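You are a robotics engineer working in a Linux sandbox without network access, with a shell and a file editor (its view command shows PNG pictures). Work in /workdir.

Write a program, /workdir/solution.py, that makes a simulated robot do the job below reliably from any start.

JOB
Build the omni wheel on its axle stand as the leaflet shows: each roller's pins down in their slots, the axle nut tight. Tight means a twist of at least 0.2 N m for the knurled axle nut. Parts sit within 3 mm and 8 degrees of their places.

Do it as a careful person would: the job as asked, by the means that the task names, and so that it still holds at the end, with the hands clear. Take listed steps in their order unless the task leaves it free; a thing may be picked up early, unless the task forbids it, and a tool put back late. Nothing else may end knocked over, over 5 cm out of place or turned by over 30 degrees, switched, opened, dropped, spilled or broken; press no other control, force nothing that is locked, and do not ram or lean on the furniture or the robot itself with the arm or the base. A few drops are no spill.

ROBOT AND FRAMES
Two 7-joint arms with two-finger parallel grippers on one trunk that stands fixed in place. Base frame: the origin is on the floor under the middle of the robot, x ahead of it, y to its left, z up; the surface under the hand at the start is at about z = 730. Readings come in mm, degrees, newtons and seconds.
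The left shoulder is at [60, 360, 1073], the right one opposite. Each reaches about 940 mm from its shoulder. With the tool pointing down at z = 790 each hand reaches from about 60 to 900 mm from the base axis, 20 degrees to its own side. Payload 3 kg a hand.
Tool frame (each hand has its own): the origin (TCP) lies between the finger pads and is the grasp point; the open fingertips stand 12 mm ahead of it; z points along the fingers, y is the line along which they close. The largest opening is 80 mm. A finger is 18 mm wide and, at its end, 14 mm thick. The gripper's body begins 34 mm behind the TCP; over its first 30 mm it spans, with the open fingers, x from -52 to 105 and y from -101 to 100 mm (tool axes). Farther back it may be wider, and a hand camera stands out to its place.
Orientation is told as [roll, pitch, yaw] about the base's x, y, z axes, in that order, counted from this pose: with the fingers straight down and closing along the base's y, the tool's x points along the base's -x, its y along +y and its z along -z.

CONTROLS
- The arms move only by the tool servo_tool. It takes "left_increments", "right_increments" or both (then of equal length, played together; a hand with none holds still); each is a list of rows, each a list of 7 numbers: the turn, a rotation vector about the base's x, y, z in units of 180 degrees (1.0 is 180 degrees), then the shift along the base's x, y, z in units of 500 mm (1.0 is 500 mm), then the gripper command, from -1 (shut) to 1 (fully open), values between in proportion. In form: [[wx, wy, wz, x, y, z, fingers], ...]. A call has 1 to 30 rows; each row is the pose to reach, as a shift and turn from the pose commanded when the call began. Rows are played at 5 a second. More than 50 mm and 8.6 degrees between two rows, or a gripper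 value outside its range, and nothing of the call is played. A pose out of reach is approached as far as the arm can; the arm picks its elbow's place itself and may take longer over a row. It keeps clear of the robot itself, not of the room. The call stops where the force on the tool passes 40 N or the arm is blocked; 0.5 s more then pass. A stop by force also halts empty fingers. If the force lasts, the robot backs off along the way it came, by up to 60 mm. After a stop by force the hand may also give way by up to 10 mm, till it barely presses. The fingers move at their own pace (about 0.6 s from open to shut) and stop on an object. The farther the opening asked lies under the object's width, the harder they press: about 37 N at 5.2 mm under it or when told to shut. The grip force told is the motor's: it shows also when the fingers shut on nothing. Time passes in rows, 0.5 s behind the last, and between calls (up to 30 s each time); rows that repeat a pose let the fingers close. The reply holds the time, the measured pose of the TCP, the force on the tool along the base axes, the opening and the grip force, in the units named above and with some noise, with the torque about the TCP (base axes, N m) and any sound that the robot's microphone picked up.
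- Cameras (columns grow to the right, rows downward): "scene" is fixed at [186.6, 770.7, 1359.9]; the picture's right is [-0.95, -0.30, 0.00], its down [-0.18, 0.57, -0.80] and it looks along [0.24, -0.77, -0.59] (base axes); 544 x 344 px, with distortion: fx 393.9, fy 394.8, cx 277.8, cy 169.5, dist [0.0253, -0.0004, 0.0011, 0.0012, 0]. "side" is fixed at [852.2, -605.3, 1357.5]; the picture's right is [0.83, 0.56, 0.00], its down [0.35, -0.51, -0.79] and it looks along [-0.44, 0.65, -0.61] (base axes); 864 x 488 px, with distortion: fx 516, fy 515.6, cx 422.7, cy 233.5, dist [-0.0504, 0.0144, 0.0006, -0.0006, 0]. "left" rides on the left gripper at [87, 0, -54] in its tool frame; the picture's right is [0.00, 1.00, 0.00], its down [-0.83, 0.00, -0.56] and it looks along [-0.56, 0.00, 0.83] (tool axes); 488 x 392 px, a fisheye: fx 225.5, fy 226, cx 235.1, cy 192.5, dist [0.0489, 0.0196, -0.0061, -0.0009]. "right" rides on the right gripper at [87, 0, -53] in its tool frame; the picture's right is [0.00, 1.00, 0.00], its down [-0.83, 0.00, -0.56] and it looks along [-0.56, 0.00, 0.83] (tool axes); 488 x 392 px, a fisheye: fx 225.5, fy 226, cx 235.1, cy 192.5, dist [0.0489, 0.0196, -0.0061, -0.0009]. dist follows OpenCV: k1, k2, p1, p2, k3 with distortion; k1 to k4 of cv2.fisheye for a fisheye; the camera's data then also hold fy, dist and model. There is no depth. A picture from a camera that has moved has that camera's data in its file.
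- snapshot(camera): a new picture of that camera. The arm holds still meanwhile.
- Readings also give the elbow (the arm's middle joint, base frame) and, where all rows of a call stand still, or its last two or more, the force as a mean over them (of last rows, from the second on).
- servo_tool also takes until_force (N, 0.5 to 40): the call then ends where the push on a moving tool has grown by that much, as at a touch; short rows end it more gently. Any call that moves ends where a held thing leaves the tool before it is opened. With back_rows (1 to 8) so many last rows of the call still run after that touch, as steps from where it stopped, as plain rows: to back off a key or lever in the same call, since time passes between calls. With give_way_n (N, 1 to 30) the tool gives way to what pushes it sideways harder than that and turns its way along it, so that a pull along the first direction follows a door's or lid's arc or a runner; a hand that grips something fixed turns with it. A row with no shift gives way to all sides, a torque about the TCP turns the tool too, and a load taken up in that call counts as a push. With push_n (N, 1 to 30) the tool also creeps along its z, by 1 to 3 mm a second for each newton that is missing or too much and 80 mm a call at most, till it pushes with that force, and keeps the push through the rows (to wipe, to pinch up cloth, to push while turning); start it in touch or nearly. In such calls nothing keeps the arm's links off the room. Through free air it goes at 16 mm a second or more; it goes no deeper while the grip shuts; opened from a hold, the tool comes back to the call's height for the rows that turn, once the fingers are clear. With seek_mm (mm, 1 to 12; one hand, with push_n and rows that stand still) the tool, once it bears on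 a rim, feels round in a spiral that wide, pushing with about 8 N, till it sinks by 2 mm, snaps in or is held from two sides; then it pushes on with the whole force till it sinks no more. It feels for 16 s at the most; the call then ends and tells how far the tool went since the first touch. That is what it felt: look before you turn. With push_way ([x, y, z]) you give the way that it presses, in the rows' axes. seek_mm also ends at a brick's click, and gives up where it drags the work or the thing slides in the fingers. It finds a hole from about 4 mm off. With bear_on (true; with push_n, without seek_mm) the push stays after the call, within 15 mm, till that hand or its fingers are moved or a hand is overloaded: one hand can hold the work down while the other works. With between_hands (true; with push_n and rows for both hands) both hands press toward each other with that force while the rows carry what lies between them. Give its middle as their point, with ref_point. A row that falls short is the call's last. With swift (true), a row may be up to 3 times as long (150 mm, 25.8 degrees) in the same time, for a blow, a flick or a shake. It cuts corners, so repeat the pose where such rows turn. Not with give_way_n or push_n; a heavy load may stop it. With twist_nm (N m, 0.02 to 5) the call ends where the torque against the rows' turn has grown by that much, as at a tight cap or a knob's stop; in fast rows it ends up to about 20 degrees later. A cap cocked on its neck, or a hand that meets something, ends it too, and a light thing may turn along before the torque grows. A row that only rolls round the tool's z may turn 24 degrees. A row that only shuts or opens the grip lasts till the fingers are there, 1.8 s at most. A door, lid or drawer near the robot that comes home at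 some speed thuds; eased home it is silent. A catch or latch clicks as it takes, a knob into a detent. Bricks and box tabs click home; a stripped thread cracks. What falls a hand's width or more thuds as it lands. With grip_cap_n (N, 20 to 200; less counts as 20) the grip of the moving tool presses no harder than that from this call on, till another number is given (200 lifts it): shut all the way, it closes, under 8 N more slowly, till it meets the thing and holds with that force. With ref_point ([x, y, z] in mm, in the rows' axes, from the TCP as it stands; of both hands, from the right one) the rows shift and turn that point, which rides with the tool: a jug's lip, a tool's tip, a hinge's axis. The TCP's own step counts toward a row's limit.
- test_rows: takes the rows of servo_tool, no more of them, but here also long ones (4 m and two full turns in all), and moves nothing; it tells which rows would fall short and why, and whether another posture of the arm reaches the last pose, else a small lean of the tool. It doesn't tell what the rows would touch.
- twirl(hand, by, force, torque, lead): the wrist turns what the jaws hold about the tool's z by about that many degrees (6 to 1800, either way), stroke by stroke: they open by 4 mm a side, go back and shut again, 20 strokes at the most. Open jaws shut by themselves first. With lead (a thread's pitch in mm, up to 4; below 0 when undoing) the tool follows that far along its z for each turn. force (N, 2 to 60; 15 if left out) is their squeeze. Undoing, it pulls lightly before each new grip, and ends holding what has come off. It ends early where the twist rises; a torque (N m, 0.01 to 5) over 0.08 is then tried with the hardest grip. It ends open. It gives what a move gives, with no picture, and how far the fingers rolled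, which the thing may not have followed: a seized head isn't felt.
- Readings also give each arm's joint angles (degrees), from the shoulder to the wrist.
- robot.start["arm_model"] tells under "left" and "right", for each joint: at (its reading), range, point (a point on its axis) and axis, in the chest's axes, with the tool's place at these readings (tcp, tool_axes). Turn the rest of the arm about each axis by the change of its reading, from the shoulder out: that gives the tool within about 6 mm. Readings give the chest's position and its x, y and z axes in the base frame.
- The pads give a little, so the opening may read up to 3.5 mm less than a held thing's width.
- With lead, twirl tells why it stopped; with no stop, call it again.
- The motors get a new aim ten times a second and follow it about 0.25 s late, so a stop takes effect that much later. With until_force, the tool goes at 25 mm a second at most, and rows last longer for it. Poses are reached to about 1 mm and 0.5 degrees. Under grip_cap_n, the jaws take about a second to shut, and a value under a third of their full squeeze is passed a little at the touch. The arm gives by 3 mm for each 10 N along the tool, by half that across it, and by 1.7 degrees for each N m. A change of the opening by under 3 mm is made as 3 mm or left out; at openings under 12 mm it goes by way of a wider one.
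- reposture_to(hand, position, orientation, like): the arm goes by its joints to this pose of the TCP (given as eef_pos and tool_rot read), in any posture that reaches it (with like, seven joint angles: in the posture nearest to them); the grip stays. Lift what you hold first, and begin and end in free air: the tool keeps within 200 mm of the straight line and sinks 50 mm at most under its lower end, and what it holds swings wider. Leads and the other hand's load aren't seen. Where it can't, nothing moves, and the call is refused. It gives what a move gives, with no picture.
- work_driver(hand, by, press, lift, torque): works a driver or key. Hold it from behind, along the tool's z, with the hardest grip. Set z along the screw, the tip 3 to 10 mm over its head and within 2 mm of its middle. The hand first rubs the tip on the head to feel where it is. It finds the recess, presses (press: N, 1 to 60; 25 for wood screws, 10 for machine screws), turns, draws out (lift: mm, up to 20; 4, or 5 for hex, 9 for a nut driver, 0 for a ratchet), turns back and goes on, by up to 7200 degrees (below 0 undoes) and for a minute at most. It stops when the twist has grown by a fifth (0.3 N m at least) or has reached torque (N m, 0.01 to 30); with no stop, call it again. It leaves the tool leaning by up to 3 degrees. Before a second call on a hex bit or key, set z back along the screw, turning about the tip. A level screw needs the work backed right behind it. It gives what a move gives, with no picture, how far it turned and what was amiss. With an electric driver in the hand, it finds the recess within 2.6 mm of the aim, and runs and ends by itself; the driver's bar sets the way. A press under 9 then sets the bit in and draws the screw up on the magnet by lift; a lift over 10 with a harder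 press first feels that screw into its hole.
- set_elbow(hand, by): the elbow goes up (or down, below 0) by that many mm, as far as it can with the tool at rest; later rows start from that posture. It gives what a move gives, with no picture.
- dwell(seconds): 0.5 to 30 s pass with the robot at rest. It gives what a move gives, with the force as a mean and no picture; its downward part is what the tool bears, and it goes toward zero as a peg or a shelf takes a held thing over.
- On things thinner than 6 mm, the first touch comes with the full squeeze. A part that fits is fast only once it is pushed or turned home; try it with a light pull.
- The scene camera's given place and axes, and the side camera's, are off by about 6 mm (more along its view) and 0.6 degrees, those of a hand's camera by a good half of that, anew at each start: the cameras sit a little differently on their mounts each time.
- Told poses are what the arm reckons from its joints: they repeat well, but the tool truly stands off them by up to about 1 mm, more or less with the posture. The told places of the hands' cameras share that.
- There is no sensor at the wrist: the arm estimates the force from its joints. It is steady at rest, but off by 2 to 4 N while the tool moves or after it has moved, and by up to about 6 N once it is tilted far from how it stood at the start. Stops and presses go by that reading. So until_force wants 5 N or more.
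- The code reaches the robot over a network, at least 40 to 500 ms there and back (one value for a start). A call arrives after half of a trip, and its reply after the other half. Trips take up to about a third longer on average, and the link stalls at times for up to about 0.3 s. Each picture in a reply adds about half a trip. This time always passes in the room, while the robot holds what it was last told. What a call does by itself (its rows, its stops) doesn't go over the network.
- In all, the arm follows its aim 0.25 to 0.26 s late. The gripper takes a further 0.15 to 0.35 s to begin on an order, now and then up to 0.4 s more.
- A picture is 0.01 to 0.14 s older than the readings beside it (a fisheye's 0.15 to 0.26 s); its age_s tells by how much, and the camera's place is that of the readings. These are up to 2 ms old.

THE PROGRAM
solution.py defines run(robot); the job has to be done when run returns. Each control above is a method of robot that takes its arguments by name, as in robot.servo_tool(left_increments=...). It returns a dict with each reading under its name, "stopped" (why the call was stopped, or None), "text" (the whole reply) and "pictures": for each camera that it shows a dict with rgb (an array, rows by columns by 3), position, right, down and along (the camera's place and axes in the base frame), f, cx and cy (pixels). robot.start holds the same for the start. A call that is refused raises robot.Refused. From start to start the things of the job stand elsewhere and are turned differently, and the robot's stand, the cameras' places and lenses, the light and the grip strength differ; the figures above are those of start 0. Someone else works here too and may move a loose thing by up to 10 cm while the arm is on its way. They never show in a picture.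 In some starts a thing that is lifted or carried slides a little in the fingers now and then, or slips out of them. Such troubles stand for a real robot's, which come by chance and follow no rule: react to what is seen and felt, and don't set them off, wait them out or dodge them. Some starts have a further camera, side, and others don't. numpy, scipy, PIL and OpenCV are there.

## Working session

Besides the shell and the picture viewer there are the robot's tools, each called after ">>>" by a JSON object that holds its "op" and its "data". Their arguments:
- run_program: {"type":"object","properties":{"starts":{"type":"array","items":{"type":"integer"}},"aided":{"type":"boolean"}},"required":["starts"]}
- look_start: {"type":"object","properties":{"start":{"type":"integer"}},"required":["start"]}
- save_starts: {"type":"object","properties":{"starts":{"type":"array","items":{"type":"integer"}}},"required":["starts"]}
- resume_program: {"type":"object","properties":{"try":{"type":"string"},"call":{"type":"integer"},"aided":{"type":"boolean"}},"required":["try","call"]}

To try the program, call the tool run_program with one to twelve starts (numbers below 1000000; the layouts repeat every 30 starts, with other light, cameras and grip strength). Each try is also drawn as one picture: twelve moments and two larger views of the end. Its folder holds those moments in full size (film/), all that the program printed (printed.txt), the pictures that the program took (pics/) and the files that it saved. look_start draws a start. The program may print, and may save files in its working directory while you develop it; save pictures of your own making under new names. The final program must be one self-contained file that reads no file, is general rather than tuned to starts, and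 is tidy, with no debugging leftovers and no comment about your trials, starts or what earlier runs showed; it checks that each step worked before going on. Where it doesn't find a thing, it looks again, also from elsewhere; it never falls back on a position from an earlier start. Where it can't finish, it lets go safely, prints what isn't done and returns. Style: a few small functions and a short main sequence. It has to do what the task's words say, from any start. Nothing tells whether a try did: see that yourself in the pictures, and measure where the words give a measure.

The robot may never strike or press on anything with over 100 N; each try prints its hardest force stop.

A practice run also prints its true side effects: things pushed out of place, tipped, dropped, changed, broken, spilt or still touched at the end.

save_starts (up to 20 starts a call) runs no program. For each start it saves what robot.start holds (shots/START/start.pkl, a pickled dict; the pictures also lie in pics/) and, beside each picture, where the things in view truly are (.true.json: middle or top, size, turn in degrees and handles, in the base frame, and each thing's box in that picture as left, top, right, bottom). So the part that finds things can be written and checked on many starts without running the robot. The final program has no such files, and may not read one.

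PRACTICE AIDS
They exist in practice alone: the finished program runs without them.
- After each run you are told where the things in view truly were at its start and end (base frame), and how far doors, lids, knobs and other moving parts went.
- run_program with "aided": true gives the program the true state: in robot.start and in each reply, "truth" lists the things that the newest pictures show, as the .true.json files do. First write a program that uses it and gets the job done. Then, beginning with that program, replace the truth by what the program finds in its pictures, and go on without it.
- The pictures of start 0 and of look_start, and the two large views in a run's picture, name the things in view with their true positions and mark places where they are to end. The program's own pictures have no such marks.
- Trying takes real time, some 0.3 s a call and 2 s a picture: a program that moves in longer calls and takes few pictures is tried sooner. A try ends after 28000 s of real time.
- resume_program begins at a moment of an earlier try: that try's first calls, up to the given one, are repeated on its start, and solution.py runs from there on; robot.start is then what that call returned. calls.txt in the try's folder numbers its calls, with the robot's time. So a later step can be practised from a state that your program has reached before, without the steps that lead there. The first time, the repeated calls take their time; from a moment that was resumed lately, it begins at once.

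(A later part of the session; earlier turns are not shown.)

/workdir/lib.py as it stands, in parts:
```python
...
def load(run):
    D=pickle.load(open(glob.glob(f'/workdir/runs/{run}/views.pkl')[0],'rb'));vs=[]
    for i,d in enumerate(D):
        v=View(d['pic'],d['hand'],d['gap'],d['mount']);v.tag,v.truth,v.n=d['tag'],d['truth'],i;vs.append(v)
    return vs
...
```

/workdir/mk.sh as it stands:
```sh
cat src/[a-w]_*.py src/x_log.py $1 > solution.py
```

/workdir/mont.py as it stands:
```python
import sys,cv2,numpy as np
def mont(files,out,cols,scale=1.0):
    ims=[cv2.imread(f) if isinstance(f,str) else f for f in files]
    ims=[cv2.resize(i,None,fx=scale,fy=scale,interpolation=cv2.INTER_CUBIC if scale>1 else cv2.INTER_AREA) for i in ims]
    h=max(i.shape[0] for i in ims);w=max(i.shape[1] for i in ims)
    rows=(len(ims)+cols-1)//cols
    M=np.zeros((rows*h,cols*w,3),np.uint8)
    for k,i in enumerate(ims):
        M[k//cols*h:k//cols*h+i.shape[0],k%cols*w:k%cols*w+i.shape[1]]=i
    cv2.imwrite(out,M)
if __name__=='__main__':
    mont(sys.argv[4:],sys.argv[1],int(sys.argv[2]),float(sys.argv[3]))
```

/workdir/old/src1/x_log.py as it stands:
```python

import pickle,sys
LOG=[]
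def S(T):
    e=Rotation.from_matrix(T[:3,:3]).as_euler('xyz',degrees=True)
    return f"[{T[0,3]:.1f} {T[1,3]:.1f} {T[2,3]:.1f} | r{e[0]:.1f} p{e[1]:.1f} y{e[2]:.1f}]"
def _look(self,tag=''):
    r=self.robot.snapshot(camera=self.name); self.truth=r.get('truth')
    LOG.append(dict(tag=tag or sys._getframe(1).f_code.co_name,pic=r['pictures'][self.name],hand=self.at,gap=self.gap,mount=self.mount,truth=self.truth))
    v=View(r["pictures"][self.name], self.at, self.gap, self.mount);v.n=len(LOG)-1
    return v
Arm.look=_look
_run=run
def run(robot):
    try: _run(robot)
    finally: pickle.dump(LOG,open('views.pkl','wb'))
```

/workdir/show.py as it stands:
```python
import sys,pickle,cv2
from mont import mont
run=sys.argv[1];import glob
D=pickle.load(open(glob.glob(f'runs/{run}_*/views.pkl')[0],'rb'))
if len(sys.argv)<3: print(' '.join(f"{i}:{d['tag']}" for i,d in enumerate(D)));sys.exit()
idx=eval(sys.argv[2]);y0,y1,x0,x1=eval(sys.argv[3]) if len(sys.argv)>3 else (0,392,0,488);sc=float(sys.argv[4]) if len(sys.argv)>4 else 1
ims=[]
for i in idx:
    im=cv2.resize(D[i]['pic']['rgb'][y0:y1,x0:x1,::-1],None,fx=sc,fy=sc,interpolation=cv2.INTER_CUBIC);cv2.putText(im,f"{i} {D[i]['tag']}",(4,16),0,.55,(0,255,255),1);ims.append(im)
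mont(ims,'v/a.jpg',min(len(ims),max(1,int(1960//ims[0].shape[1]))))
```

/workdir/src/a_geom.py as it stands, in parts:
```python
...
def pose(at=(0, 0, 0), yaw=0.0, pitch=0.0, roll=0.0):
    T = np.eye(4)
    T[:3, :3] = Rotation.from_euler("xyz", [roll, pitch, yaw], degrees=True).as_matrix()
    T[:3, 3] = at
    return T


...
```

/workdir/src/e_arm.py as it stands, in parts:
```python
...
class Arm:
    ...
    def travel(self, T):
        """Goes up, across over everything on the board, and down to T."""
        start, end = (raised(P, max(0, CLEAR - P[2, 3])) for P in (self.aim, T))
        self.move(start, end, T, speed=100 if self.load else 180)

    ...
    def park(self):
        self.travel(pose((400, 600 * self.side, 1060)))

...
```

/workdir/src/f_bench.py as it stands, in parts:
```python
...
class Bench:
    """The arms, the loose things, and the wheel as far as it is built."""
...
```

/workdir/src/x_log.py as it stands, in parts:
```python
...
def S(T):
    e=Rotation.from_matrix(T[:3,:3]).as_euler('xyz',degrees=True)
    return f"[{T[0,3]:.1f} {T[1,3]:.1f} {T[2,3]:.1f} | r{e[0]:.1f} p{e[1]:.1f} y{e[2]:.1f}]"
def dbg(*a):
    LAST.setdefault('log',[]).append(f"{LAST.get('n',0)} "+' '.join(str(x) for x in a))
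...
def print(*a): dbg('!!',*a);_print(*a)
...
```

>>> {"op": "run_program", "data": {"starts": [7,6], "aided": true}}

```text
start 7: the program ran to its end; ended at 191 s after 139 calls; force stops 0; side effects: om roller0 is still touched; picture: runs/020_start7/film.png
truly, at the start (base frame, mm): axle stand middle [493.0, 64.0, 785.0], turned -42.0 degrees; roller carrier middle [520.0, 220.0, 749.0], turned -162.0 degrees; double carrier middle [600.0, 418.0, 752.0], turned -122.0 degrees; spoked cover middle [647.0, 212.0, 750.0], turned -82.0 degrees; rubber roller middle [449.0, -31.0, 753.0], turned -92.0 degrees; rubber roller middle [447.0, -73.0, 753.0], turned -92.0 degrees; rubber roller middle [446.0, -115.0, 753.0], turned -92.0 degrees; rubber roller middle [445.0, -157.0, 753.0], turned -92.0 degrees; rubber roller middle [548.0, -34.0, 753.0], turned -92.0 degrees; rubber roller middle [547.0, -76.0, 753.0], turned -92.0 degrees; rubber roller middle [546.0, -118.0, 753.0], turned -92.0 degrees; rubber roller middle [545.0, -160.0, 753.0], turned -92.0 degrees; knurled axle nut middle [604.0, 122.0, 749.0], turned 25.0 degrees; omni wheel leaflet middle [822.0, 56.0, 863.0], turned -88.0 degrees; blue project board middle [527.0, 107.0, 743.0], turned -92.0 degrees
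truly, at the end (base frame, mm): axle stand middle [493.0, 64.0, 785.0], turned -42.0 degrees; roller carrier middle [493.0, 64.0, 771.0], turned -132.0 degrees; double carrier middle [600.0, 418.0, 752.0], turned -122.0 degrees; spoked cover middle [647.0, 212.0, 750.0], turned -82.0 degrees; rubber roller middle [528.0, 92.0, 837.0], turned -129.0 degrees; rubber roller middle [447.0, -73.0, 753.0], turned -92.0 degrees; rubber roller middle [446.0, -115.0, 753.0], turned -92.0 degrees; rubber roller middle [445.0, -157.0, 753.0], turned -92.0 degrees; rubber roller middle [548.0, -34.0, 753.0], turned -92.0 degrees; rubber roller middle [547.0, -76.0, 753.0], turned -92.0 degrees; rubber roller middle [546.0, -118.0, 753.0], turned -92.0 degrees; rubber roller middle [545.0, -160.0, 753.0], turned -92.0 degrees; knurled axle nut middle [604.0, 122.0, 749.0], turned 25.0 degrees; blue project board middle [527.0, 107.0, 743.0], turned -92.0 degrees; omni wheel leaflet middle [822.0, 56.0, 863.0], turned -88.0 degrees; brown mailer right inner wall middle [497.0, 666.0, 731.0], turned to 0.0 degrees (shut 90.0, open 0.0)
truly, parts that move: brown mailer right inner wall turns from 90 (shut) to 0 (open) degrees: 0 at the start, 0 to 0 on the way, 0 at the end; brown mailer right wall top turns from 90 (shut) to 0 (open) degrees: 0 at the start, 0 to 0 on the way, 0 at the end; brown mailer right front ear turns from 90 (shut) to 0 (open) degrees: -0 at the start, -0 to -0 on the way, -0 at the end
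roller: the hand can't get there
ution.py", line 757, in set_aside
    arm.lower(H)
    ~~~~~~~~~^^^
  File "solution.py", line 499, in lower
    self.move(nudged(start, share * way[:3], share * way[3:]), speed=20)
    ~~~~~~~~~^^^^^^^^^^^^^^^^^^^^^^^^^^^^^^^^^^^^^^^^^^^^^^^^^^^^^^^^^^^
  File "solution.py", line 471, in move
    stopped = self.play(poses)
  File "solution.py", line 455, in play
    reply = self.robot.servo_tool(**{self.name + "_increments": rows}, **options)
           ~~~~~~~~~~~~^^
Refused: row 1 steps farther than a row can; nothing moved

start 6: the program ran to its end; ended at 324 s after 191 calls; force stops 0; side effects: none; picture: runs/020_start6/film.png
truly, at the start (base frame, mm): axle stand middle [437.0, 3.0, 785.0], turned 120.0 degrees; roller carrier middle [383.0, 133.0, 749.0], turned 3.0 degrees; double carrier middle [620.0, 236.0, 752.0], turned 178.0 degrees; spoked cover middle [475.0, 275.0, 750.0], turned 50.0 degrees; rubber roller middle [453.0, -167.0, 753.0], turned -88.0 degrees; rubber roller middle [455.0, -209.0, 753.0], turned -88.0 degrees; rubber roller middle [456.0, -251.0, 753.0], turned -88.0 degrees; rubber roller middle [457.0, -293.0, 753.0], turned -88.0 degrees; rubber roller middle [553.0, -164.0, 753.0], turned -88.0 degrees; rubber roller middle [555.0, -206.0, 753.0], turned -88.0 degrees; rubber roller middle [556.0, -248.0, 753.0], turned -88.0 degrees; rubber roller middle [557.0, -290.0, 753.0], turned -88.0 degrees; knurled axle nut middle [437.0, -111.0, 749.0], turned 150.0 degrees; blue project board middle [524.0, -24.0, 743.0], turned -88.0 degrees; omni wheel leaflet middle [849.0, -51.0, 863.0], turned -99.0 degrees; servo horn pack middle [570.0, 420.0, 738.0], turned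 -12.0 degrees
truly, at the end (base frame, mm): axle stand middle [437.0, 3.0, 785.0], turned 120.0 degrees; roller carrier middle [437.0, 3.0, 771.0], turned -60.0 degrees; double carrier middle [620.0, 236.0, 752.0], turned 178.0 degrees; spoked cover middle [475.0, 275.0, 750.0], turned 50.0 degrees; rubber roller middle [471.0, 23.0, 774.0], turned -150.0 degrees; rubber roller middle [455.0, -209.0, 753.0], turned -88.0 degrees; rubber roller middle [456.0, -251.0, 753.0], turned -88.0 degrees; rubber roller middle [457.0, -293.0, 753.0], turned -88.0 degrees; rubber roller middle [417.0, 37.0, 774.0], turned -60.0 degrees; rubber roller middle [555.0, -206.0, 753.0], turned -88.0 degrees; rubber roller middle [556.0, -248.0, 753.0], turned -88.0 degrees; rubber roller middle [557.0, -290.0, 753.0], turned -88.0 degrees; knurled axle nut middle [437.0, -111.0, 749.0], turned 150.0 degrees; brown mailer right front ear middle [410.0, 595.0, 731.0], turned to -0.0 degrees (shut 90.0, open 0.0); brown mailer right outer wall middle [497.0, 585.0, 731.0], turned to -0.0 degrees (shut 90.0, open 0.0); brown mailer right wall top middle [497.0, 550.0, 731.0], turned to 0.0 degrees (shut 90.0, open 0.0)
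truly, parts that move: brown mailer right inner wall turns from 90 (shut) to 0 (open) degrees: 0 at the start, 0 to 0 on the way, 0 at the end; brown mailer right front ear turns from 90 (shut) to 0 (open) degrees: -0 at the start, -0 to -0 on the way, -0 at the end; brown mailer right outer wall turns from 90 (shut) to 0 (open) degrees: -0 at the start, -0 to -0 on the way, -0 at the end; brown mailer right wall top turns from 90 (shut) to 0 (open) degrees: 0 at the start, 0 to 0 on the way, 0 at the end
roller: it doesn't sit in its seat
roller: there is no room to take it
roller: there is no room to take it
roller: there is no room to take it
roller: there is no room to take it
roller: there is no room to take it
roller: there is no room to take it
roller: there is no room to take it
Stopped: the roller can't be mounted. Not mounted: roller, roller, roller, double carrier, roller, roller, roller, roller, cover, axle nut
```

```bash
cd /workdir; cut -c1-230 runs/020_start7/log.txt | head -48; echo; cut -c1-200 runs/020_start6/log.txt | head -60
```

```text
8   TEXT left hand out of reach, approached as far as the arm can: row 8 (row 8: the arm is stretched; short by 14.0 mm and 0.0 degrees) [539.0 -206.1 1008.5 | r0.0 p19.9 y-0.1] 38.6
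16 calibrate left cover [648.0 211.6 742.4 | r-0.0 p0.2 y8.0] [-0.81  0.28  5.37 -0.04  0.05  0.07] [0.87, 0.84, 0.85]
24 calibrate right roller rack [546.8 -97.3 741.8 | r-0.1 p-0.0 y-1.6] [-0.52 -2.06 -5.44 -0.36  0.22  0.15] [0.77, 0.74, 0.72]
31 locate roller rack 10 [446.7 -94.4 742.0 | r-0.3 p0.0 y-1.6] 0.72 
37 locate roller rack 13 [546.5 -97.1 741.9 | r0.0 p0.3 y-1.6] 0.72 
44 locate axle stand 16 [493.4 63.4 741.1 | r-0.2 p-0.0 y47.6] 0.7 true [493.0, 64.0, 785.0] y-42.0 t0
52 locate roller carrier 19 [520.3 220.7 742.6 | r0.2 p0.2 y17.6] 0.75 true [520.0, 220.0, 749.0] y-162.0 t0
52 plan roller carrier left [520.3 220.7 758.9 | r0.0 p0.0 y-72.4] 0 45.2
54  pre 22 [-0.3 -0.7  0.2 -0.   0.   0.1] 0.76
63  gap 30.4 [ 0.  -0.2  0.1 -0.1 -0.1  0.1]
66  held 23 [ 0.   0.3  0.1 -0.2  0.2 -0.2] 0.84 30.4
66  wheel [-0.1  0.5  0.1 -0.1 -0.4 -0. ] 0.7
68  held 24 [-0.1 -0.2  0.1 -0.   0.   0.1] 0.82 30.4
68  wheel [-0.1 -0.2  0.7 -0.1 -0.2 -0. ] 0.75
84  lower 0.2 F[0.8, 0.0, -0.5] Tz 0.1 gf 39.8 t 133.3
87  seated 25 [-0.3  0.   0.2  0.1  0.1  0.2] 0.77 true [493.0, 64.0, 771.0] y-132.0 t0
87 plan roller right [448.5 -31.5 768.9 | r0.0 p0.0 y88.4] 0 25.1
92  pre 26 [-0.2  0.2  0.  -0.  -0.  -0.9] 0.66
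99  gap 30.7 [-0.2 -0.2  0.2  0.   0.   0.3]
102  held 27 [ 0.9 -0.3 -0.4  0.9  0.1  0. ] 0.94 30.7
102  wheel [-0.9  0.6 -0.  -0.1  0.   0.7] 0.75
103   TEXT right hand out of reach, approached as far as the arm can: row 1 (row 1: joint 1 at its end (1 is at the shoulder); short by 11.0 mm and 0.0 degrees) [519.9 91.2 868.5 | r-0.1 p-0.1 y47.5] 30.7
104  held 28 [-0.1  0.  -0.   0.6  0.   0.4] 0.93 30.7
104  wheel [-0.  -0.  -0.1 -0.   0.1 -0. ] 0.74
105   TEXT right hand out of reach, approached as far as the arm can: row 3 (row 3: joint 1 at its end (1 is at the shoulder); short by 11.0 mm and 0.0 degrees) [520.4 90.4 846.9 | r-0.1 p-0.1 y47.5] 30.7
106   TEXT right hand out of reach, approached as far as the arm can: row 1 (row 1: joint 1 at its end (1 is at the shoulder); short by 18.0 mm and 1.0 degrees) [520.0 89.6 835.2 | r-0.6 p-0.1 y47.5] 30.7
108   TEXT right hand out of reach, approached as far as the arm can: row 1 (row 1: joint 1, 2 at its end (1 is at the shoulder); short by 8.0 mm and 1.0 degrees) [517.4 90.8 814.8 | r-1.2 p-0.4 y47.5] 30.7
109   TEXT right hand out of reach, approached as far as the arm can: row 1 (row 1: joint 1, 2 at its end (1 is at the shoulder); short by 5.0 mm and 0.0 degrees) [517.4 91.0 812.7 | r-1.2 p-0.4 y47.5] 30.7
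109 !! roller: the hand can't get there
110 aside [510.5 207.6 769.3 | r0.0 p-0.1 y90.0]
111   TEXT right hand out of reach, approached as far as the arm can: row 3 (row 3: joint 1 at its end (1 is at the shoulder); short by 20.0 mm and 7.0 degrees) [517.8 90.2 868.3 | r-1.2 p-0.4 y47.5] 30.7
113   TEXT right hand out of reach, approached as far as the arm can: row 1 (row 1: joint 1 at its end (1 is at the shoulder); short by 5.0 mm and 1.0 degrees) [517.3 91.4 865.5 | r-1.2 p-0.4 y48.3] 30.7
114   TEXT right hand out of reach, approached as far as the arm can: row 2 (row 2: joint 1 at its end (1 is at the shoulder); short by 5.0 mm and 1.0 degrees) [517.6 91.9 864.8 | r-1.1 p-0.5 y48.8] 30.7
115   TEXT right hand out of reach, approached as far as the arm can: row 1 (row 1: joint 1 at its end (1 is at the shoulder); short by 4.0 mm and 1.0 degrees) [518.5 90.6 864.3 | r-1.2 p-0.4 y48.8] 30.7
116   TEXT right hand out of reach, approached as far as the arm can: row 1 (row 1: joint 1 at its end (1 is at the shoulder); short by 4.0 mm and 1.0 degrees) [519.0 91.3 864.3 | r-1.2 p-0.4 y48.8] 30.7
117   TEXT right hand out of reach, approached as far as the arm can: row 1 (row 1: joint 1 at its end (1 is at the shoulder); short by 3.0 mm and 1.0 degrees) [519.0 91.4 863.2 | r-1.2 p-0.4 y48.8] 30.7
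118   TEXT right hand out of reach, approached as far as the arm can: row 1 (row 1: joint 1 at its end (1 is at the shoulder); short by 3.0 mm and 1.0 degrees) [519.0 91.4 863.2 | r-1.2 p-0.4 y48.8] 30.7
119   TEXT right hand out of reach, approached as far as the arm can: row 1 (row 1: joint 1 at its end (1 is at the shoulder); short by 3.0 mm and 1.0 degrees) [519.5 92.2 862.3 | r-0.7 p-0.5 y49.3] 30.7
120   TEXT right hand out of reach, approached as far as the arm can: row 1 (row 1: joint 1 at its end (1 is at the shoulder); short by 4.0 mm and 1.0 degrees) [519.7 92.1 862.4 | r-0.7 p-0.5 y49.3] 30.7
121   TEXT right hand out of reach, approached as far as the arm can: row 1 (row 1: joint 1 at its end (1 is at the shoulder); short by 4.0 mm and 1.0 degrees) [520.3 91.4 861.4 | r-0.7 p-0.5 y49.3] 30.7
122   TEXT right hand out of reach, approached as far as the arm can: row 1 (row 1: joint 1 at its end (1 is at the shoulder); short by 4.0 mm and 1.0 degrees) [521.1 91.8 861.4 | r-0.8 p-1.0 y49.8] 30.7
123   TEXT right hand out of reach, approached as far as the arm can: row 1 (row 1: joint 1 at its end (1 is at the shoulder); short by 4.0 mm and 1.0 degrees) [521.3 91.8 860.1 | r-0.8 p-1.0 y49.8] 30.7
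124   TEXT right hand out of reach, approached as far as the arm can: row 1 (row 1: joint 1 at its end (1 is at the shoulder); short by 4.0 mm and 1.0 degrees) [521.3 91.8 860.2 | r-0.8 p-1.0 y49.8] 30.7
125   TEXT right hand out of reach, approached as far as the arm can: row 1 (row 1: joint 1 at its end (1 is at the shoulder); short by 4.0 mm and 1.0 degrees) [521.9 90.9 859.0 | r-0.8 p-1.0 y49.8] 30.7
126   TEXT right hand out of reach, approached as far as the arm can: row 1 (row 1: joint 1 at its end (1 is at the shoulder); short by 4.0 mm and 1.0 degrees) [522.3 91.8 859.0 | r-0.8 p-1.0 y49.8] 30.7
127   TEXT right hand out of reach, approached as far as the arm can: row 1 (row 1: joint 1 at its end (1 is at the shoulder); short by 4.0 mm and 1.0 degrees) [522.5 91.3 858.1 | r-0.8 p-1.0 y50.3] 30.7
128   TEXT right hand out of reach, approached as far as the arm can: row 1 (row 1: joint 1 at its end (1 is at the shoulder); short by 4.0 mm and 1.0 degrees) [522.7 91.2 858.0 | r-0.8 p-1.0 y50.3] 30.7
129   TEXT right hand out of reach, approached as far as the arm can: row 1 (row 1: joint 1 at its end (1 is at the shoulder); short by 4.0 mm and 1.0 degrees) [523.6 92.0 856.8 | r-0.8 p-1.0 y50.3] 30.7

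8   TEXT left hand out of reach, approached as far as the arm can: row 8 (row 8: the arm is stretched; short by 15.0 mm and 0.0 degrees) [539.1 -205.8 1009.8 | r0.0 p20.0 y0.1] 39.4
16 calibrate left cover [475.4 275.6 741.7 | r0.0 p0.1 y49.7] [ 1.65  0.52 -1.5   0.19  0.03  0.02] [0.9, 0.9, 0.87]
23 calibrate right roller rack [555.0 -227.0 742.1 | r-0.0 p0.2 y2.0] [ 1.32 -1.96  0.22 -0.38 -0.07 -0.11] [0.65, 0.73, 0.74]
30 locate roller rack 10 [455.2 -230.1 741.8 | r-0.2 p-0.1 y2.1] 0.75 
36 locate roller rack 13 [555.4 -227.1 741.9 | r-0.1 p-0.1 y2.1] 0.75 
43 locate axle stand 16 [437.2 2.2 741.4 | r-0.1 p0.1 y30.3] 0.73 true [437.0, 3.0, 785.0] y120.0 t0
49 locate roller carrier 19 [383.7 131.3 742.6 | r-0.1 p0.1 y3.2] 0.73 true [383.0, 133.0, 749.0] y3.0 t0
49 plan roller carrier right [383.7 131.3 758.9 | r0.0 p0.0 y93.2] 0 22.4
51  pre 22 [ 0.2  0.2  0.1  0.   0.  -0. ] 0.79
61  gap 30.7 [ 0.2 -0.2  0.9 -0.3 -0.3  0.4]
64  held 23 [ 0.9 -0.2 -0.4  0.3 -0.3 -0.4] 0.81 30.7
64  wheel [ 0.2  0.4 -0.2  0.2 -0.3  0. ] 0.75
66  held 24 [ 0.1 -0.3 -0.1 -0.  -0.1  0. ] 0.8 30.7
66  wheel [ 0.1 -0.2  0.   0.3 -0.3  0. ] 0.76
86  lower -0.9 F[0.3, -0.8, -0.1] Tz 0.05 gf 21.6 t 152.9
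89  seated 25 [-0.1  0.1  0.2 -0.  -0.1  0.1] 0.77 true [437.0, 3.0, 771.0] y-60.0 t0
89 plan roller right [453.0 -167.1 768.9 | r0.0 p0.0 y92.1] 0 25.1
91  pre 26 [ 0.   0.2  0.  -0.   0.  -1. ] 0.81
99  gap 31.0 [ 0.2  0.2 -0.3  0.  -0.4  0.3]
102  held 27 [ 0.6 -0.2 -1.6 -0.1  0.2  0.5] 1.0 31.0
102  wheel [-0.3 -0.2  0.   0.  -0.1  0.3] 0.75
104  held 28 [ 0.  -0.1  0.2 -0.1 -0.1  0.2] 0.5 31.0
104  wheel [ 0.2  0.1  0.3 -0.1  0.1 -0.1] 0.76
114  lower -0.1 F[-1.2, -1.1, 1.3] Tz 0.14 gf 21.5 t 192.3
117  seated 29 [-0.6  0.1 -0.3 -0.2 -0.1  0.5] 0.76 true [470.0, 23.0, 774.0] y-150.0 t8
117 plan roller right [553.1 -164.1 768.9 | r0.0 p0.0 y92.1] 0 25.1
119  pre 30 [ 0.3 -0.1  0.  -0.   0.  -1.6] 0.77
125  gap 31.0 [ 0.   0.4  0.  -0.3  0.1  0.1]
128  held 31 [-0.8 -0.5 -0.8  0.2 -0.   0.7] 0.87 31.0
128  wheel [ 0.   0.2  0.2  0.1 -0.   0. ] 0.75
130  held 32 [ 0.2 -0.1 -0.1 -0.1 -0.1  0.2] 0.43 31.0
130  wheel [ 0.2 -0.1  0.1  0.  -0.   0. ] 0.76
136  lower 0.0 F[-2.3, -1.1, 0.7] Tz 0.07 gf 22.1 t 224.9
139  seated 33 [ 1.5 -2.7  1.9 -0.4  0.7 -0.8] 0.64 true [417.0, 37.0, 774.0] y-60.0 t11
139 !! roller: it doesn't sit in its seat
146 locate roller 34 [417.2 36.3 774.3 | r-2.2 p0.0 y120.6] 0.63 true [417.0, 37.0, 774.0] y-60.0 t11
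146 !! roller: there is no room to take it
153 locate roller 37 [417.5 36.3 774.1 | r-5.2 p0.0 y120.7] 0.64 true [417.0, 37.0, 774.0] y-60.0 t11
153 !! roller: there is no room to take it
160 locate roller 40 [417.4 36.3 774.5 | r-4.6 p0.0 y120.8] 0.65 true [417.0, 37.0, 774.0] y-60.0 t11
160 !! roller: there is no room to take it
167 locate roller 43 [417.3 36.2 774.4 | r-0.2 p0.0 y120.5] 0.64 true [417.0, 37.0, 774.0] y-60.0 t11
167 !! roller: there is no room to take it
174 locate roller 46 [417.5 36.2 774.5 | r-4.3 p0.0 y120.5] 0.69 true [417.0, 37.0, 774.0] y-60.0 t11
174 !! roller: there is no room to take it
181 locate roller 49 [417.5 36.3 774.6 | r-3.8 p0.0 y120.6] 0.68 true [417.0, 37.0, 774.0] y-60.0 t11
181 !! roller: there is no room to take it
188 locate roller 52 [417.6 36.1 774.6 | r-6.7 p0.0 y120.2] 0.67 true [417.0, 37.0, 774.0] y-60.0 t11
188 !! roller: there is no room to take it
189 !! Stopped: the roller can't be mounted. Not mounted: roller, roller, roller, double carrier, roller, roller, roller, roller, cover, axle nut
```

```bash
cd /workdir && python3 - <<'E'
import pickle,numpy as np
d=pickle.load(open('shots/7/start.pkl','rb'))
m=d['arm_model']
for n in ('left','right'):
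    print(n,{k:v for k,v in m[n].items() if k!='joints'} if isinstance(m[n],dict) else '')
    for j in m[n]['joints']: print(j)
for s in range(0,30,4):
    d=pickle.load(open(f'shots/{s}/start.pkl','rb'));print(d['chest position'] if 'chest position' in d else [ (k,d[k]) for k in d if 'chest' in k],d.get('chest axes'),[d[k] for k in d if 'joint' in k])
E
sed -n 95,104p runs/020_start7/calls.txt | cut -c1-250; python3 show.py 020_start6 2>/dev/null | head -1; sed -i 's/runs\/{run}_\*\//runs\/{run}\//' show.py; python3 show.py 020_start6 '[28,29,32,33]' '(110,330,130,350)' 2
```

```text
left {'at': [11.69, -16.75, 8.76, 135.69, 2.73, 61.04, 18.54], 'range': [[-164.0, 164.0], [-99.0, 99.0], [-164.0, 164.0], [6.0, 174.0], [-164.0, 164.0], [-33.0, 179.0], [-209.0, 119.0]], 'point': [[60.0, 360.0, 0.0], [60.0, 360.0, 0.0], [-29.2, 378.4, 302.6], [44.7, 350.3, 326.1], [399.2, 226.1, 211.4], [399.2, 226.1, 211.4], [482.4, 198.1, 104.2]], 'axis': [[0.0, 0.0, -1.0], [0.2026, 0.9793, 0.0], [0.2822, -0.0584, -0.9576], [0.343, 0.9383, 0.0439], [-0.8278, 0.2799, 0.4862], [0.3215, 0.9469, 0.0023], [0.0015, -0.003, 1.0]], 'slides': [False, False, False, False, False, False, False], 'tcp': [482.3, 198.4, 4.2], 'tool_axes': [[-1.0, 0.0038, 0.0015], [0.0038, 1.0, 0.003], [-0.0015, 0.003, -1.0]]}
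95 150.8 s servo_tool
96 151.8 s servo_tool
97 152.7 s servo_tool
98 153.7 s servo_tool
99 155.1 s servo_tool
100 156.5 s servo_tool
101 160.7 s servo_tool
102 160.7 s snapshot
103 161.6 s servo_tool
104 161.8 s snapshotTraceback (most recent call last):
  File "<stdin>", line 6, in <module>
KeyError: 'joints'
```

View /workdir/v/a.jpg

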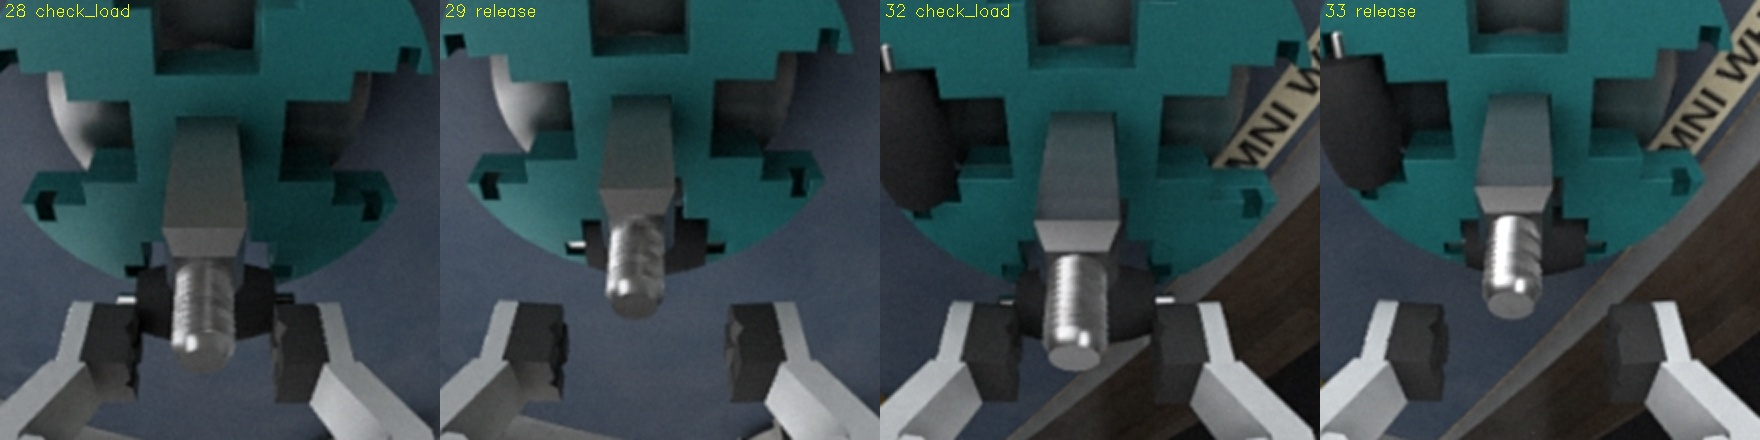

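```bash
cd /workdir && python3 - <<'E'
import pickle,numpy as np
d=pickle.load(open('shots/7/start.pkl','rb'))
print(d['arm_model']['right']['range'],d['arm_model']['right']['axis'][0],[k for k in d if 'joint' in k or 'chest' in k or 'elbow' in k])
for s in range(0,30,5):
    d=pickle.load(open(f'shots/{s}/start.pkl','rb'));print([ d[k] for k in d if 'chest' in k],d['arm_model']['right']['point'][0])
E
cat > exp.py <<'E'

def _run(robot):
    b=Bench(robot);L,R=b.arms
    L.park()
    def J(A):
        r=LAST['reply'];return f"{S(A.at)} J {np.round(r[A.name+'_joint angles']).astype(int)} E {np.round(r[A.name+'_elbow']).astype(int)}"
    for x,y,z,yaw in [(547,-97,800,0),(547,-97,800,130),(447,-94,800,100),(447,-94,800,-20),(547,-97,800,100),(493,63,868,120),(493,63,868,0),(520,220,868,120),(520,220,868,0),(400,-600,1060,0),(448,-31,800,88),(528,92,868,47),(400,-600,1060,0),(400,-360,800,0),(360,-360,800,0),(330,-360,800,0),(300,-360,800,0),(270,-360,800,0),(240,-360,800,0),(400,100,868,0),(280,200,868,0),(280,380,868,0),(700,-100,868,0),(300,-100,868,0),(700,0,868,0)]:
        R.travel(pose((x,y,z),yaw));dbg(J(R))
E
sh mk.sh exp.py
```

```text
[[-164.0, 164.0], [-99.0, 99.0], [-164.0, 164.0], [6.0, 174.0], [-164.0, 164.0], [-33.0, 179.0], [-209.0, 119.0]] [0.0, 0.0, 1.0] ['left_joint angles', 'left_elbow', 'right_joint angles', 'right_elbow', 'chest position', 'chest axes']
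[[0.0, 0.1, 1072.9], [[1.0, 0.0004, 0.0], [-0.0004, 1.0, 0.0], [0.0, 0.0, 1.0]]] [60.0, -360.0, 0.0]
[[0.1, 0.0, 1073.0], [[1.0, 0.0004, 0.0], [-0.0004, 1.0, 0.0], [0.0, 0.0, 1.0]]] [60.0, -360.0, 0.0]
[[-0.1, -0.1, 1073.0], [[1.0, 0.0004, 0.0], [-0.0004, 1.0, 0.0], [0.0, 0.0, 1.0]]] [60.0, -360.0, 0.0]
[[0.0, 0.0, 1072.9], [[1.0, 0.0004, 0.0], [-0.0004, 1.0, 0.0], [0.0, 0.0, 1.0]]] [60.0, -360.0, 0.0]
[[-0.1, -0.1, 1072.9], [[1.0, 0.0004, 0.0], [-0.0004, 1.0, 0.0], [0.0, 0.0, 1.0]]] [60.0, -360.0, 0.0]
[[0.2, -0.1, 1073.1], [[1.0, 0.0004, 0.0], [-0.0004, 1.0, 0.0], [0.0, 0.0, 1.0]]] [60.0, -360.0, 0.0]
```

>>> {"op": "run_program", "data": {"starts": [7], "aided": true}}

```text
start 7: the program ran to its end; ended at 109 s after 33 calls; force stops 0; side effects: none; picture: runs/021_start7/film.png
truly, at the start (base frame, mm): axle stand middle [493.0, 64.0, 785.0], turned -42.0 degrees; roller carrier middle [520.0, 220.0, 749.0], turned -162.0 degrees; double carrier middle [600.0, 418.0, 752.0], turned -122.0 degrees; spoked cover middle [647.0, 212.0, 750.0], turned -82.0 degrees; rubber roller middle [449.0, -31.0, 753.0], turned -92.0 degrees; rubber roller middle [447.0, -73.0, 753.0], turned -92.0 degrees; rubber roller middle [446.0, -115.0, 753.0], turned -92.0 degrees; rubber roller middle [445.0, -157.0, 753.0], turned -92.0 degrees; rubber roller middle [548.0, -34.0, 753.0], turned -92.0 degrees; rubber roller middle [547.0, -76.0, 753.0], turned -92.0 degrees; rubber roller middle [546.0, -118.0, 753.0], turned -92.0 degrees; rubber roller middle [545.0, -160.0, 753.0], turned -92.0 degrees; knurled axle nut middle [604.0, 122.0, 749.0], turned 25.0 degrees; omni wheel leaflet middle [822.0, 56.0, 863.0], turned -88.0 degrees; blue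 project board middle [527.0, 107.0, 743.0], turned -92.0 degrees
truly, at the end (base frame, mm): axle stand middle [493.0, 64.0, 785.0], turned -42.0 degrees; roller carrier middle [520.0, 220.0, 749.0], turned -162.0 degrees; double carrier middle [600.0, 418.0, 752.0], turned -122.0 degrees; spoked cover middle [647.0, 212.0, 750.0], turned -82.0 degrees; rubber roller middle [449.0, -31.0, 753.0], turned -92.0 degrees; rubber roller middle [447.0, -73.0, 753.0], turned -92.0 degrees; rubber roller middle [446.0, -115.0, 753.0], turned -92.0 degrees; rubber roller middle [445.0, -157.0, 753.0], turned -92.0 degrees; rubber roller middle [548.0, -34.0, 753.0], turned -92.0 degrees; rubber roller middle [547.0, -76.0, 753.0], turned -92.0 degrees; rubber roller middle [546.0, -118.0, 753.0], turned -92.0 degrees; rubber roller middle [545.0, -160.0, 753.0], turned -92.0 degrees; knurled axle nut middle [604.0, 122.0, 749.0], turned 25.0 degrees; omni wheel leaflet middle [822.0, 56.0, 863.0], turned -88.0 degrees; blue project board middle [527.0, 107.0, 743.0], turned -92.0 degrees; brown mailer right inner wall middle [497.0, 666.0, 731.0], turned to 0.0 degrees (shut 90.0, open 0.0)
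truly, parts that move: brown mailer right inner wall turns from 90 (shut) to 0 (open) degrees: 0 at the start, 0 to 0 on the way, 0 at the end; brown mailer right wall top turns from 90 (shut) to 0 (open) degrees: 0 at the start, 0 to 0 on the way, 0 at the end; brown mailer right front ear turns from 90 (shut) to 0 (open) degrees: -0 at the start, -0 to -0 on the way, -0 at the end
```

```bash
cd /workdir && sed 's/approached as far as the arm can//; s/r-\?0\.[0-9] p-\?0\.[0-9] //' runs/021_start7/log.txt | cut -c1-200
```

```text
2 [546.7 -96.8 799.8 | y0.0] J [ 22  28   6 126  -6  27  33] E [ 262 -270 1313]
4 [546.3 -97.1 799.9 | y130.0] J [  3  30  23 125 -25  29 -84] E [ 284 -315 1307]
5 [446.5 -94.3 799.8 | y99.9] J [  9  21  22 142 -22  20 -50] E [ 238 -301 1341]
7 [446.7 -94.6 799.7 | y-20.0] J [ 20  20  12 142 -13  19  64] E [ 225 -281 1344]
9 [546.8 -97.4 800.1 | y100.0] J [  3  31  23 125 -25  29 -54] E [ 284 -315 1306]
10 [493.0 62.3 867.7 | y119.9] J [ 12  30  33 114 -25  42 -59] E [ 265 -269 1310]
11 [493.0 62.9 868.0 | y0.2] J [ 33  26  12 115  -8  40  50] E [ 229 -230 1320]
12 [520.2 219.7 868.0 | y120.1] J [ 30  53  31  76 -29  59 -54] E [ 295 -178 1209]
13 [519.9 219.9 867.7 | y0.2] J [44 48 11 77 -9 56 56] E [ 258 -148 1223]
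15 [400.4 -599.7 1059.4 | y0.2] J [ -7 -25 -27 143 -13  60 -25] E [  -9 -389 1391]
17 [448.2 -30.9 799.6 | y87.8] J [ 39  23   1 135  -1  22 -46] E [ 214 -232 1331]
18 [528.4 91.1 867.9 | y46.9] J [ 47  32  -3 104   2  44  -4] E [ 226 -189 1296]
20 [399.9 -600.6 1059.5 | y0.2] J [  7 -28 -39 143 -20  62 -19] E [ -28 -423 1381]
21 [399.9 -360.7 799.8 | y0.0] J [ 25   8 -20 165  20   8 -14] E [ 180 -335 1376]
22 [360.0 -359.9 800.0 | y0.0] J [ 32   4 -26 172  22   5 -15] E [ 161 -339 1383]
23 [330.2 -360.3 800.2 | y0.0] J [103  31 -77 169  84  30 -56] E [  99 -167 1334]
24   TEXT right hand out of reach, : row 4 (row 4: joint 4 at its end (1 is at the shoulder); short by 19.0 mm and 0.0 degrees) [319.0 -360.4 867.9 | y0.0] 39.0
24 [319.0 -360.4 867.9 | y0.0] J [124  92 -90 174  90  92 -50] E [ -47  -52 1061]
25   TEXT right hand out of reach, : row 3 (row 3: joint 4 at its end (1 is at the shoulder); short by 24.0 mm and 0.0 degrees) [319.0 -360.4 867.9 | y-0.0] 39.0
25 [319.0 -360.4 867.9 | y-0.0] J [124  92 -90 174  90  92 -50] E [ -47  -52 1060]
26   TEXT right hand out of reach, : row 3 (row 3: joint 4 at its end (1 is at the shoulder); short by 26.0 mm and 0.0 degrees) [317.9 -360.8 868.2 | y0.0] 39.0
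26 [317.9 -360.8 868.2 | y0.0] J [124  93 -90 174  90  93 -50] E [ -46  -52 1056]
27 [399.7 99.9 867.8 | y-0.2] J [125  83 -87 116  85  84   9] E [ -51  -55 1108]
28 [279.6 200.1 868.1 | y-0.1] J [118  40 -52 113  42  49  42] E [   7 -117 1285]
29 [279.9 380.0 868.3 | y-0.1] J [ 63  57  18  62 -16  63  80] E [ 179  -75 1179]
31 [699.5 -100.1 868.3 | y-0.1] J [13 39 11 93 -9 49 28] E [ 312 -286 1267]
32 [300.4 -100.3 868.2 | y-0.1] J [ 23  -8  26 164   9  24  41] E [  72 -315 1396]
33 [699.8 0.0 867.9 | y-0.1] J [ 19  48  14  78 -12  56  36] E [ 325 -247 1227]
```

```bash
cd /workdir && grep -n "TEXT" runs/020_start7/log.txt | tail -4 | cut -c1-260; tail -3 runs/020_start7/calls.txt; python3 -c "
import pickle
for s in range(30):
    d=pickle.load(open(f'shots/{s}/start.pkl','rb'));print(s,[int(v) for v in d['right_eef_pos']],[int(v) for v in d['left_eef_pos']],end='; ')"
```

```text
54:135   TEXT right hand out of reach, approached as far as the arm can: row 1 (row 1: joint 1 at its end (1 is at the shoulder); short by 4.0 mm and 1.0 degrees) [525.5 91.7 853.7 | r-0.8 p-1.0 y51.3] 30.7
55:136   TEXT right hand out of reach, approached as far as the arm can: row 1 (row 1: joint 1 at its end (1 is at the shoulder); short by 4.0 mm and 1.0 degrees) [525.6 91.6 853.7 | r-0.8 p-1.0 y51.3] 30.7
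56:137   TEXT right hand out of reach, approached as far as the arm can: row 1 (row 1: joint 1 at its end (1 is at the shoulder); short by 4.0 mm and 1.0 degrees) [526.4 90.5 852.6 | r-0.8 p-1.0 y51.3] 30.7
57:138   TEXT right hand out of reach, approached as far as the arm can: row 1 (row 1: joint 1 at its end (1 is at the shoulder); short by 4.0 mm and 1.0 degrees) [526.9 91.4 852.6 | r-0.8 p-1.0 y51.3] 30.7
136 189.7 s servo_tool
137 190.4 s servo_tool
138 191.2 s servo_tool
0 [402, -328, 1008] [624, 157, 1059]; 1 [490, -379, 1025] [624, 172, 1066]; 2 [663, -17, 1079] [394, 388, 1006]; 3 [564, -208, 1094] [568, 285, 1063]; 4 [562, -271, 988] [613, 252, 992]; 5 [511, -371, 1065] [608, 140, 1036]; 6 [574, -280, 989] [633, 140, 1026]; 7 [628, -180, 998] [482, 198, 1077]; 8 [583, -175, 1082] [457, 260, 990]; 9 [508, -113, 1041] [485, 375, 1024]; 10 [608, -262, 993] [494, 223, 1004]; 11 [629, -253, 1077] [629, 258, 1012]; 12 [488, -274, 1032] [646, 241, 988]; 13 [573, -166, 1072] [446, 277, 1022]; 14 [497, -352, 1000] [406, 59, 1078]; 15 [358, -387, 1026] [485, 8, 1092]; 16 [629, -198, 1014] [584, 205, 998]; 17 [607, -180, 1018] [459, 242, 1040]; 18 [624, -135, 1075] [507, 222, 991]; 19 [537, -332, 990] [541, 157, 1094]; 20 [495, -183, 1093] [571, 305, 1037]; 21 [626, -159, 1004] [474, 206, 1049]; 22 [647, -186, 1002] [461, 225, 989]; 23 [527, -150, 1012] [599, 334, 1051]; 24 [520, -251, 1009] [529, 219, 1059]; 25 [585, -343, 1045] [665, 195, 1077]; 26 [522, -250, 1087] [572, 249, 1040]; 27 [532, -371, 1061] [543, 31, 1046]; 28 [549, -398, 1021] [620, 210, 986]; 29 [680, -154, 1060] [557, 400, 1048]; 
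```

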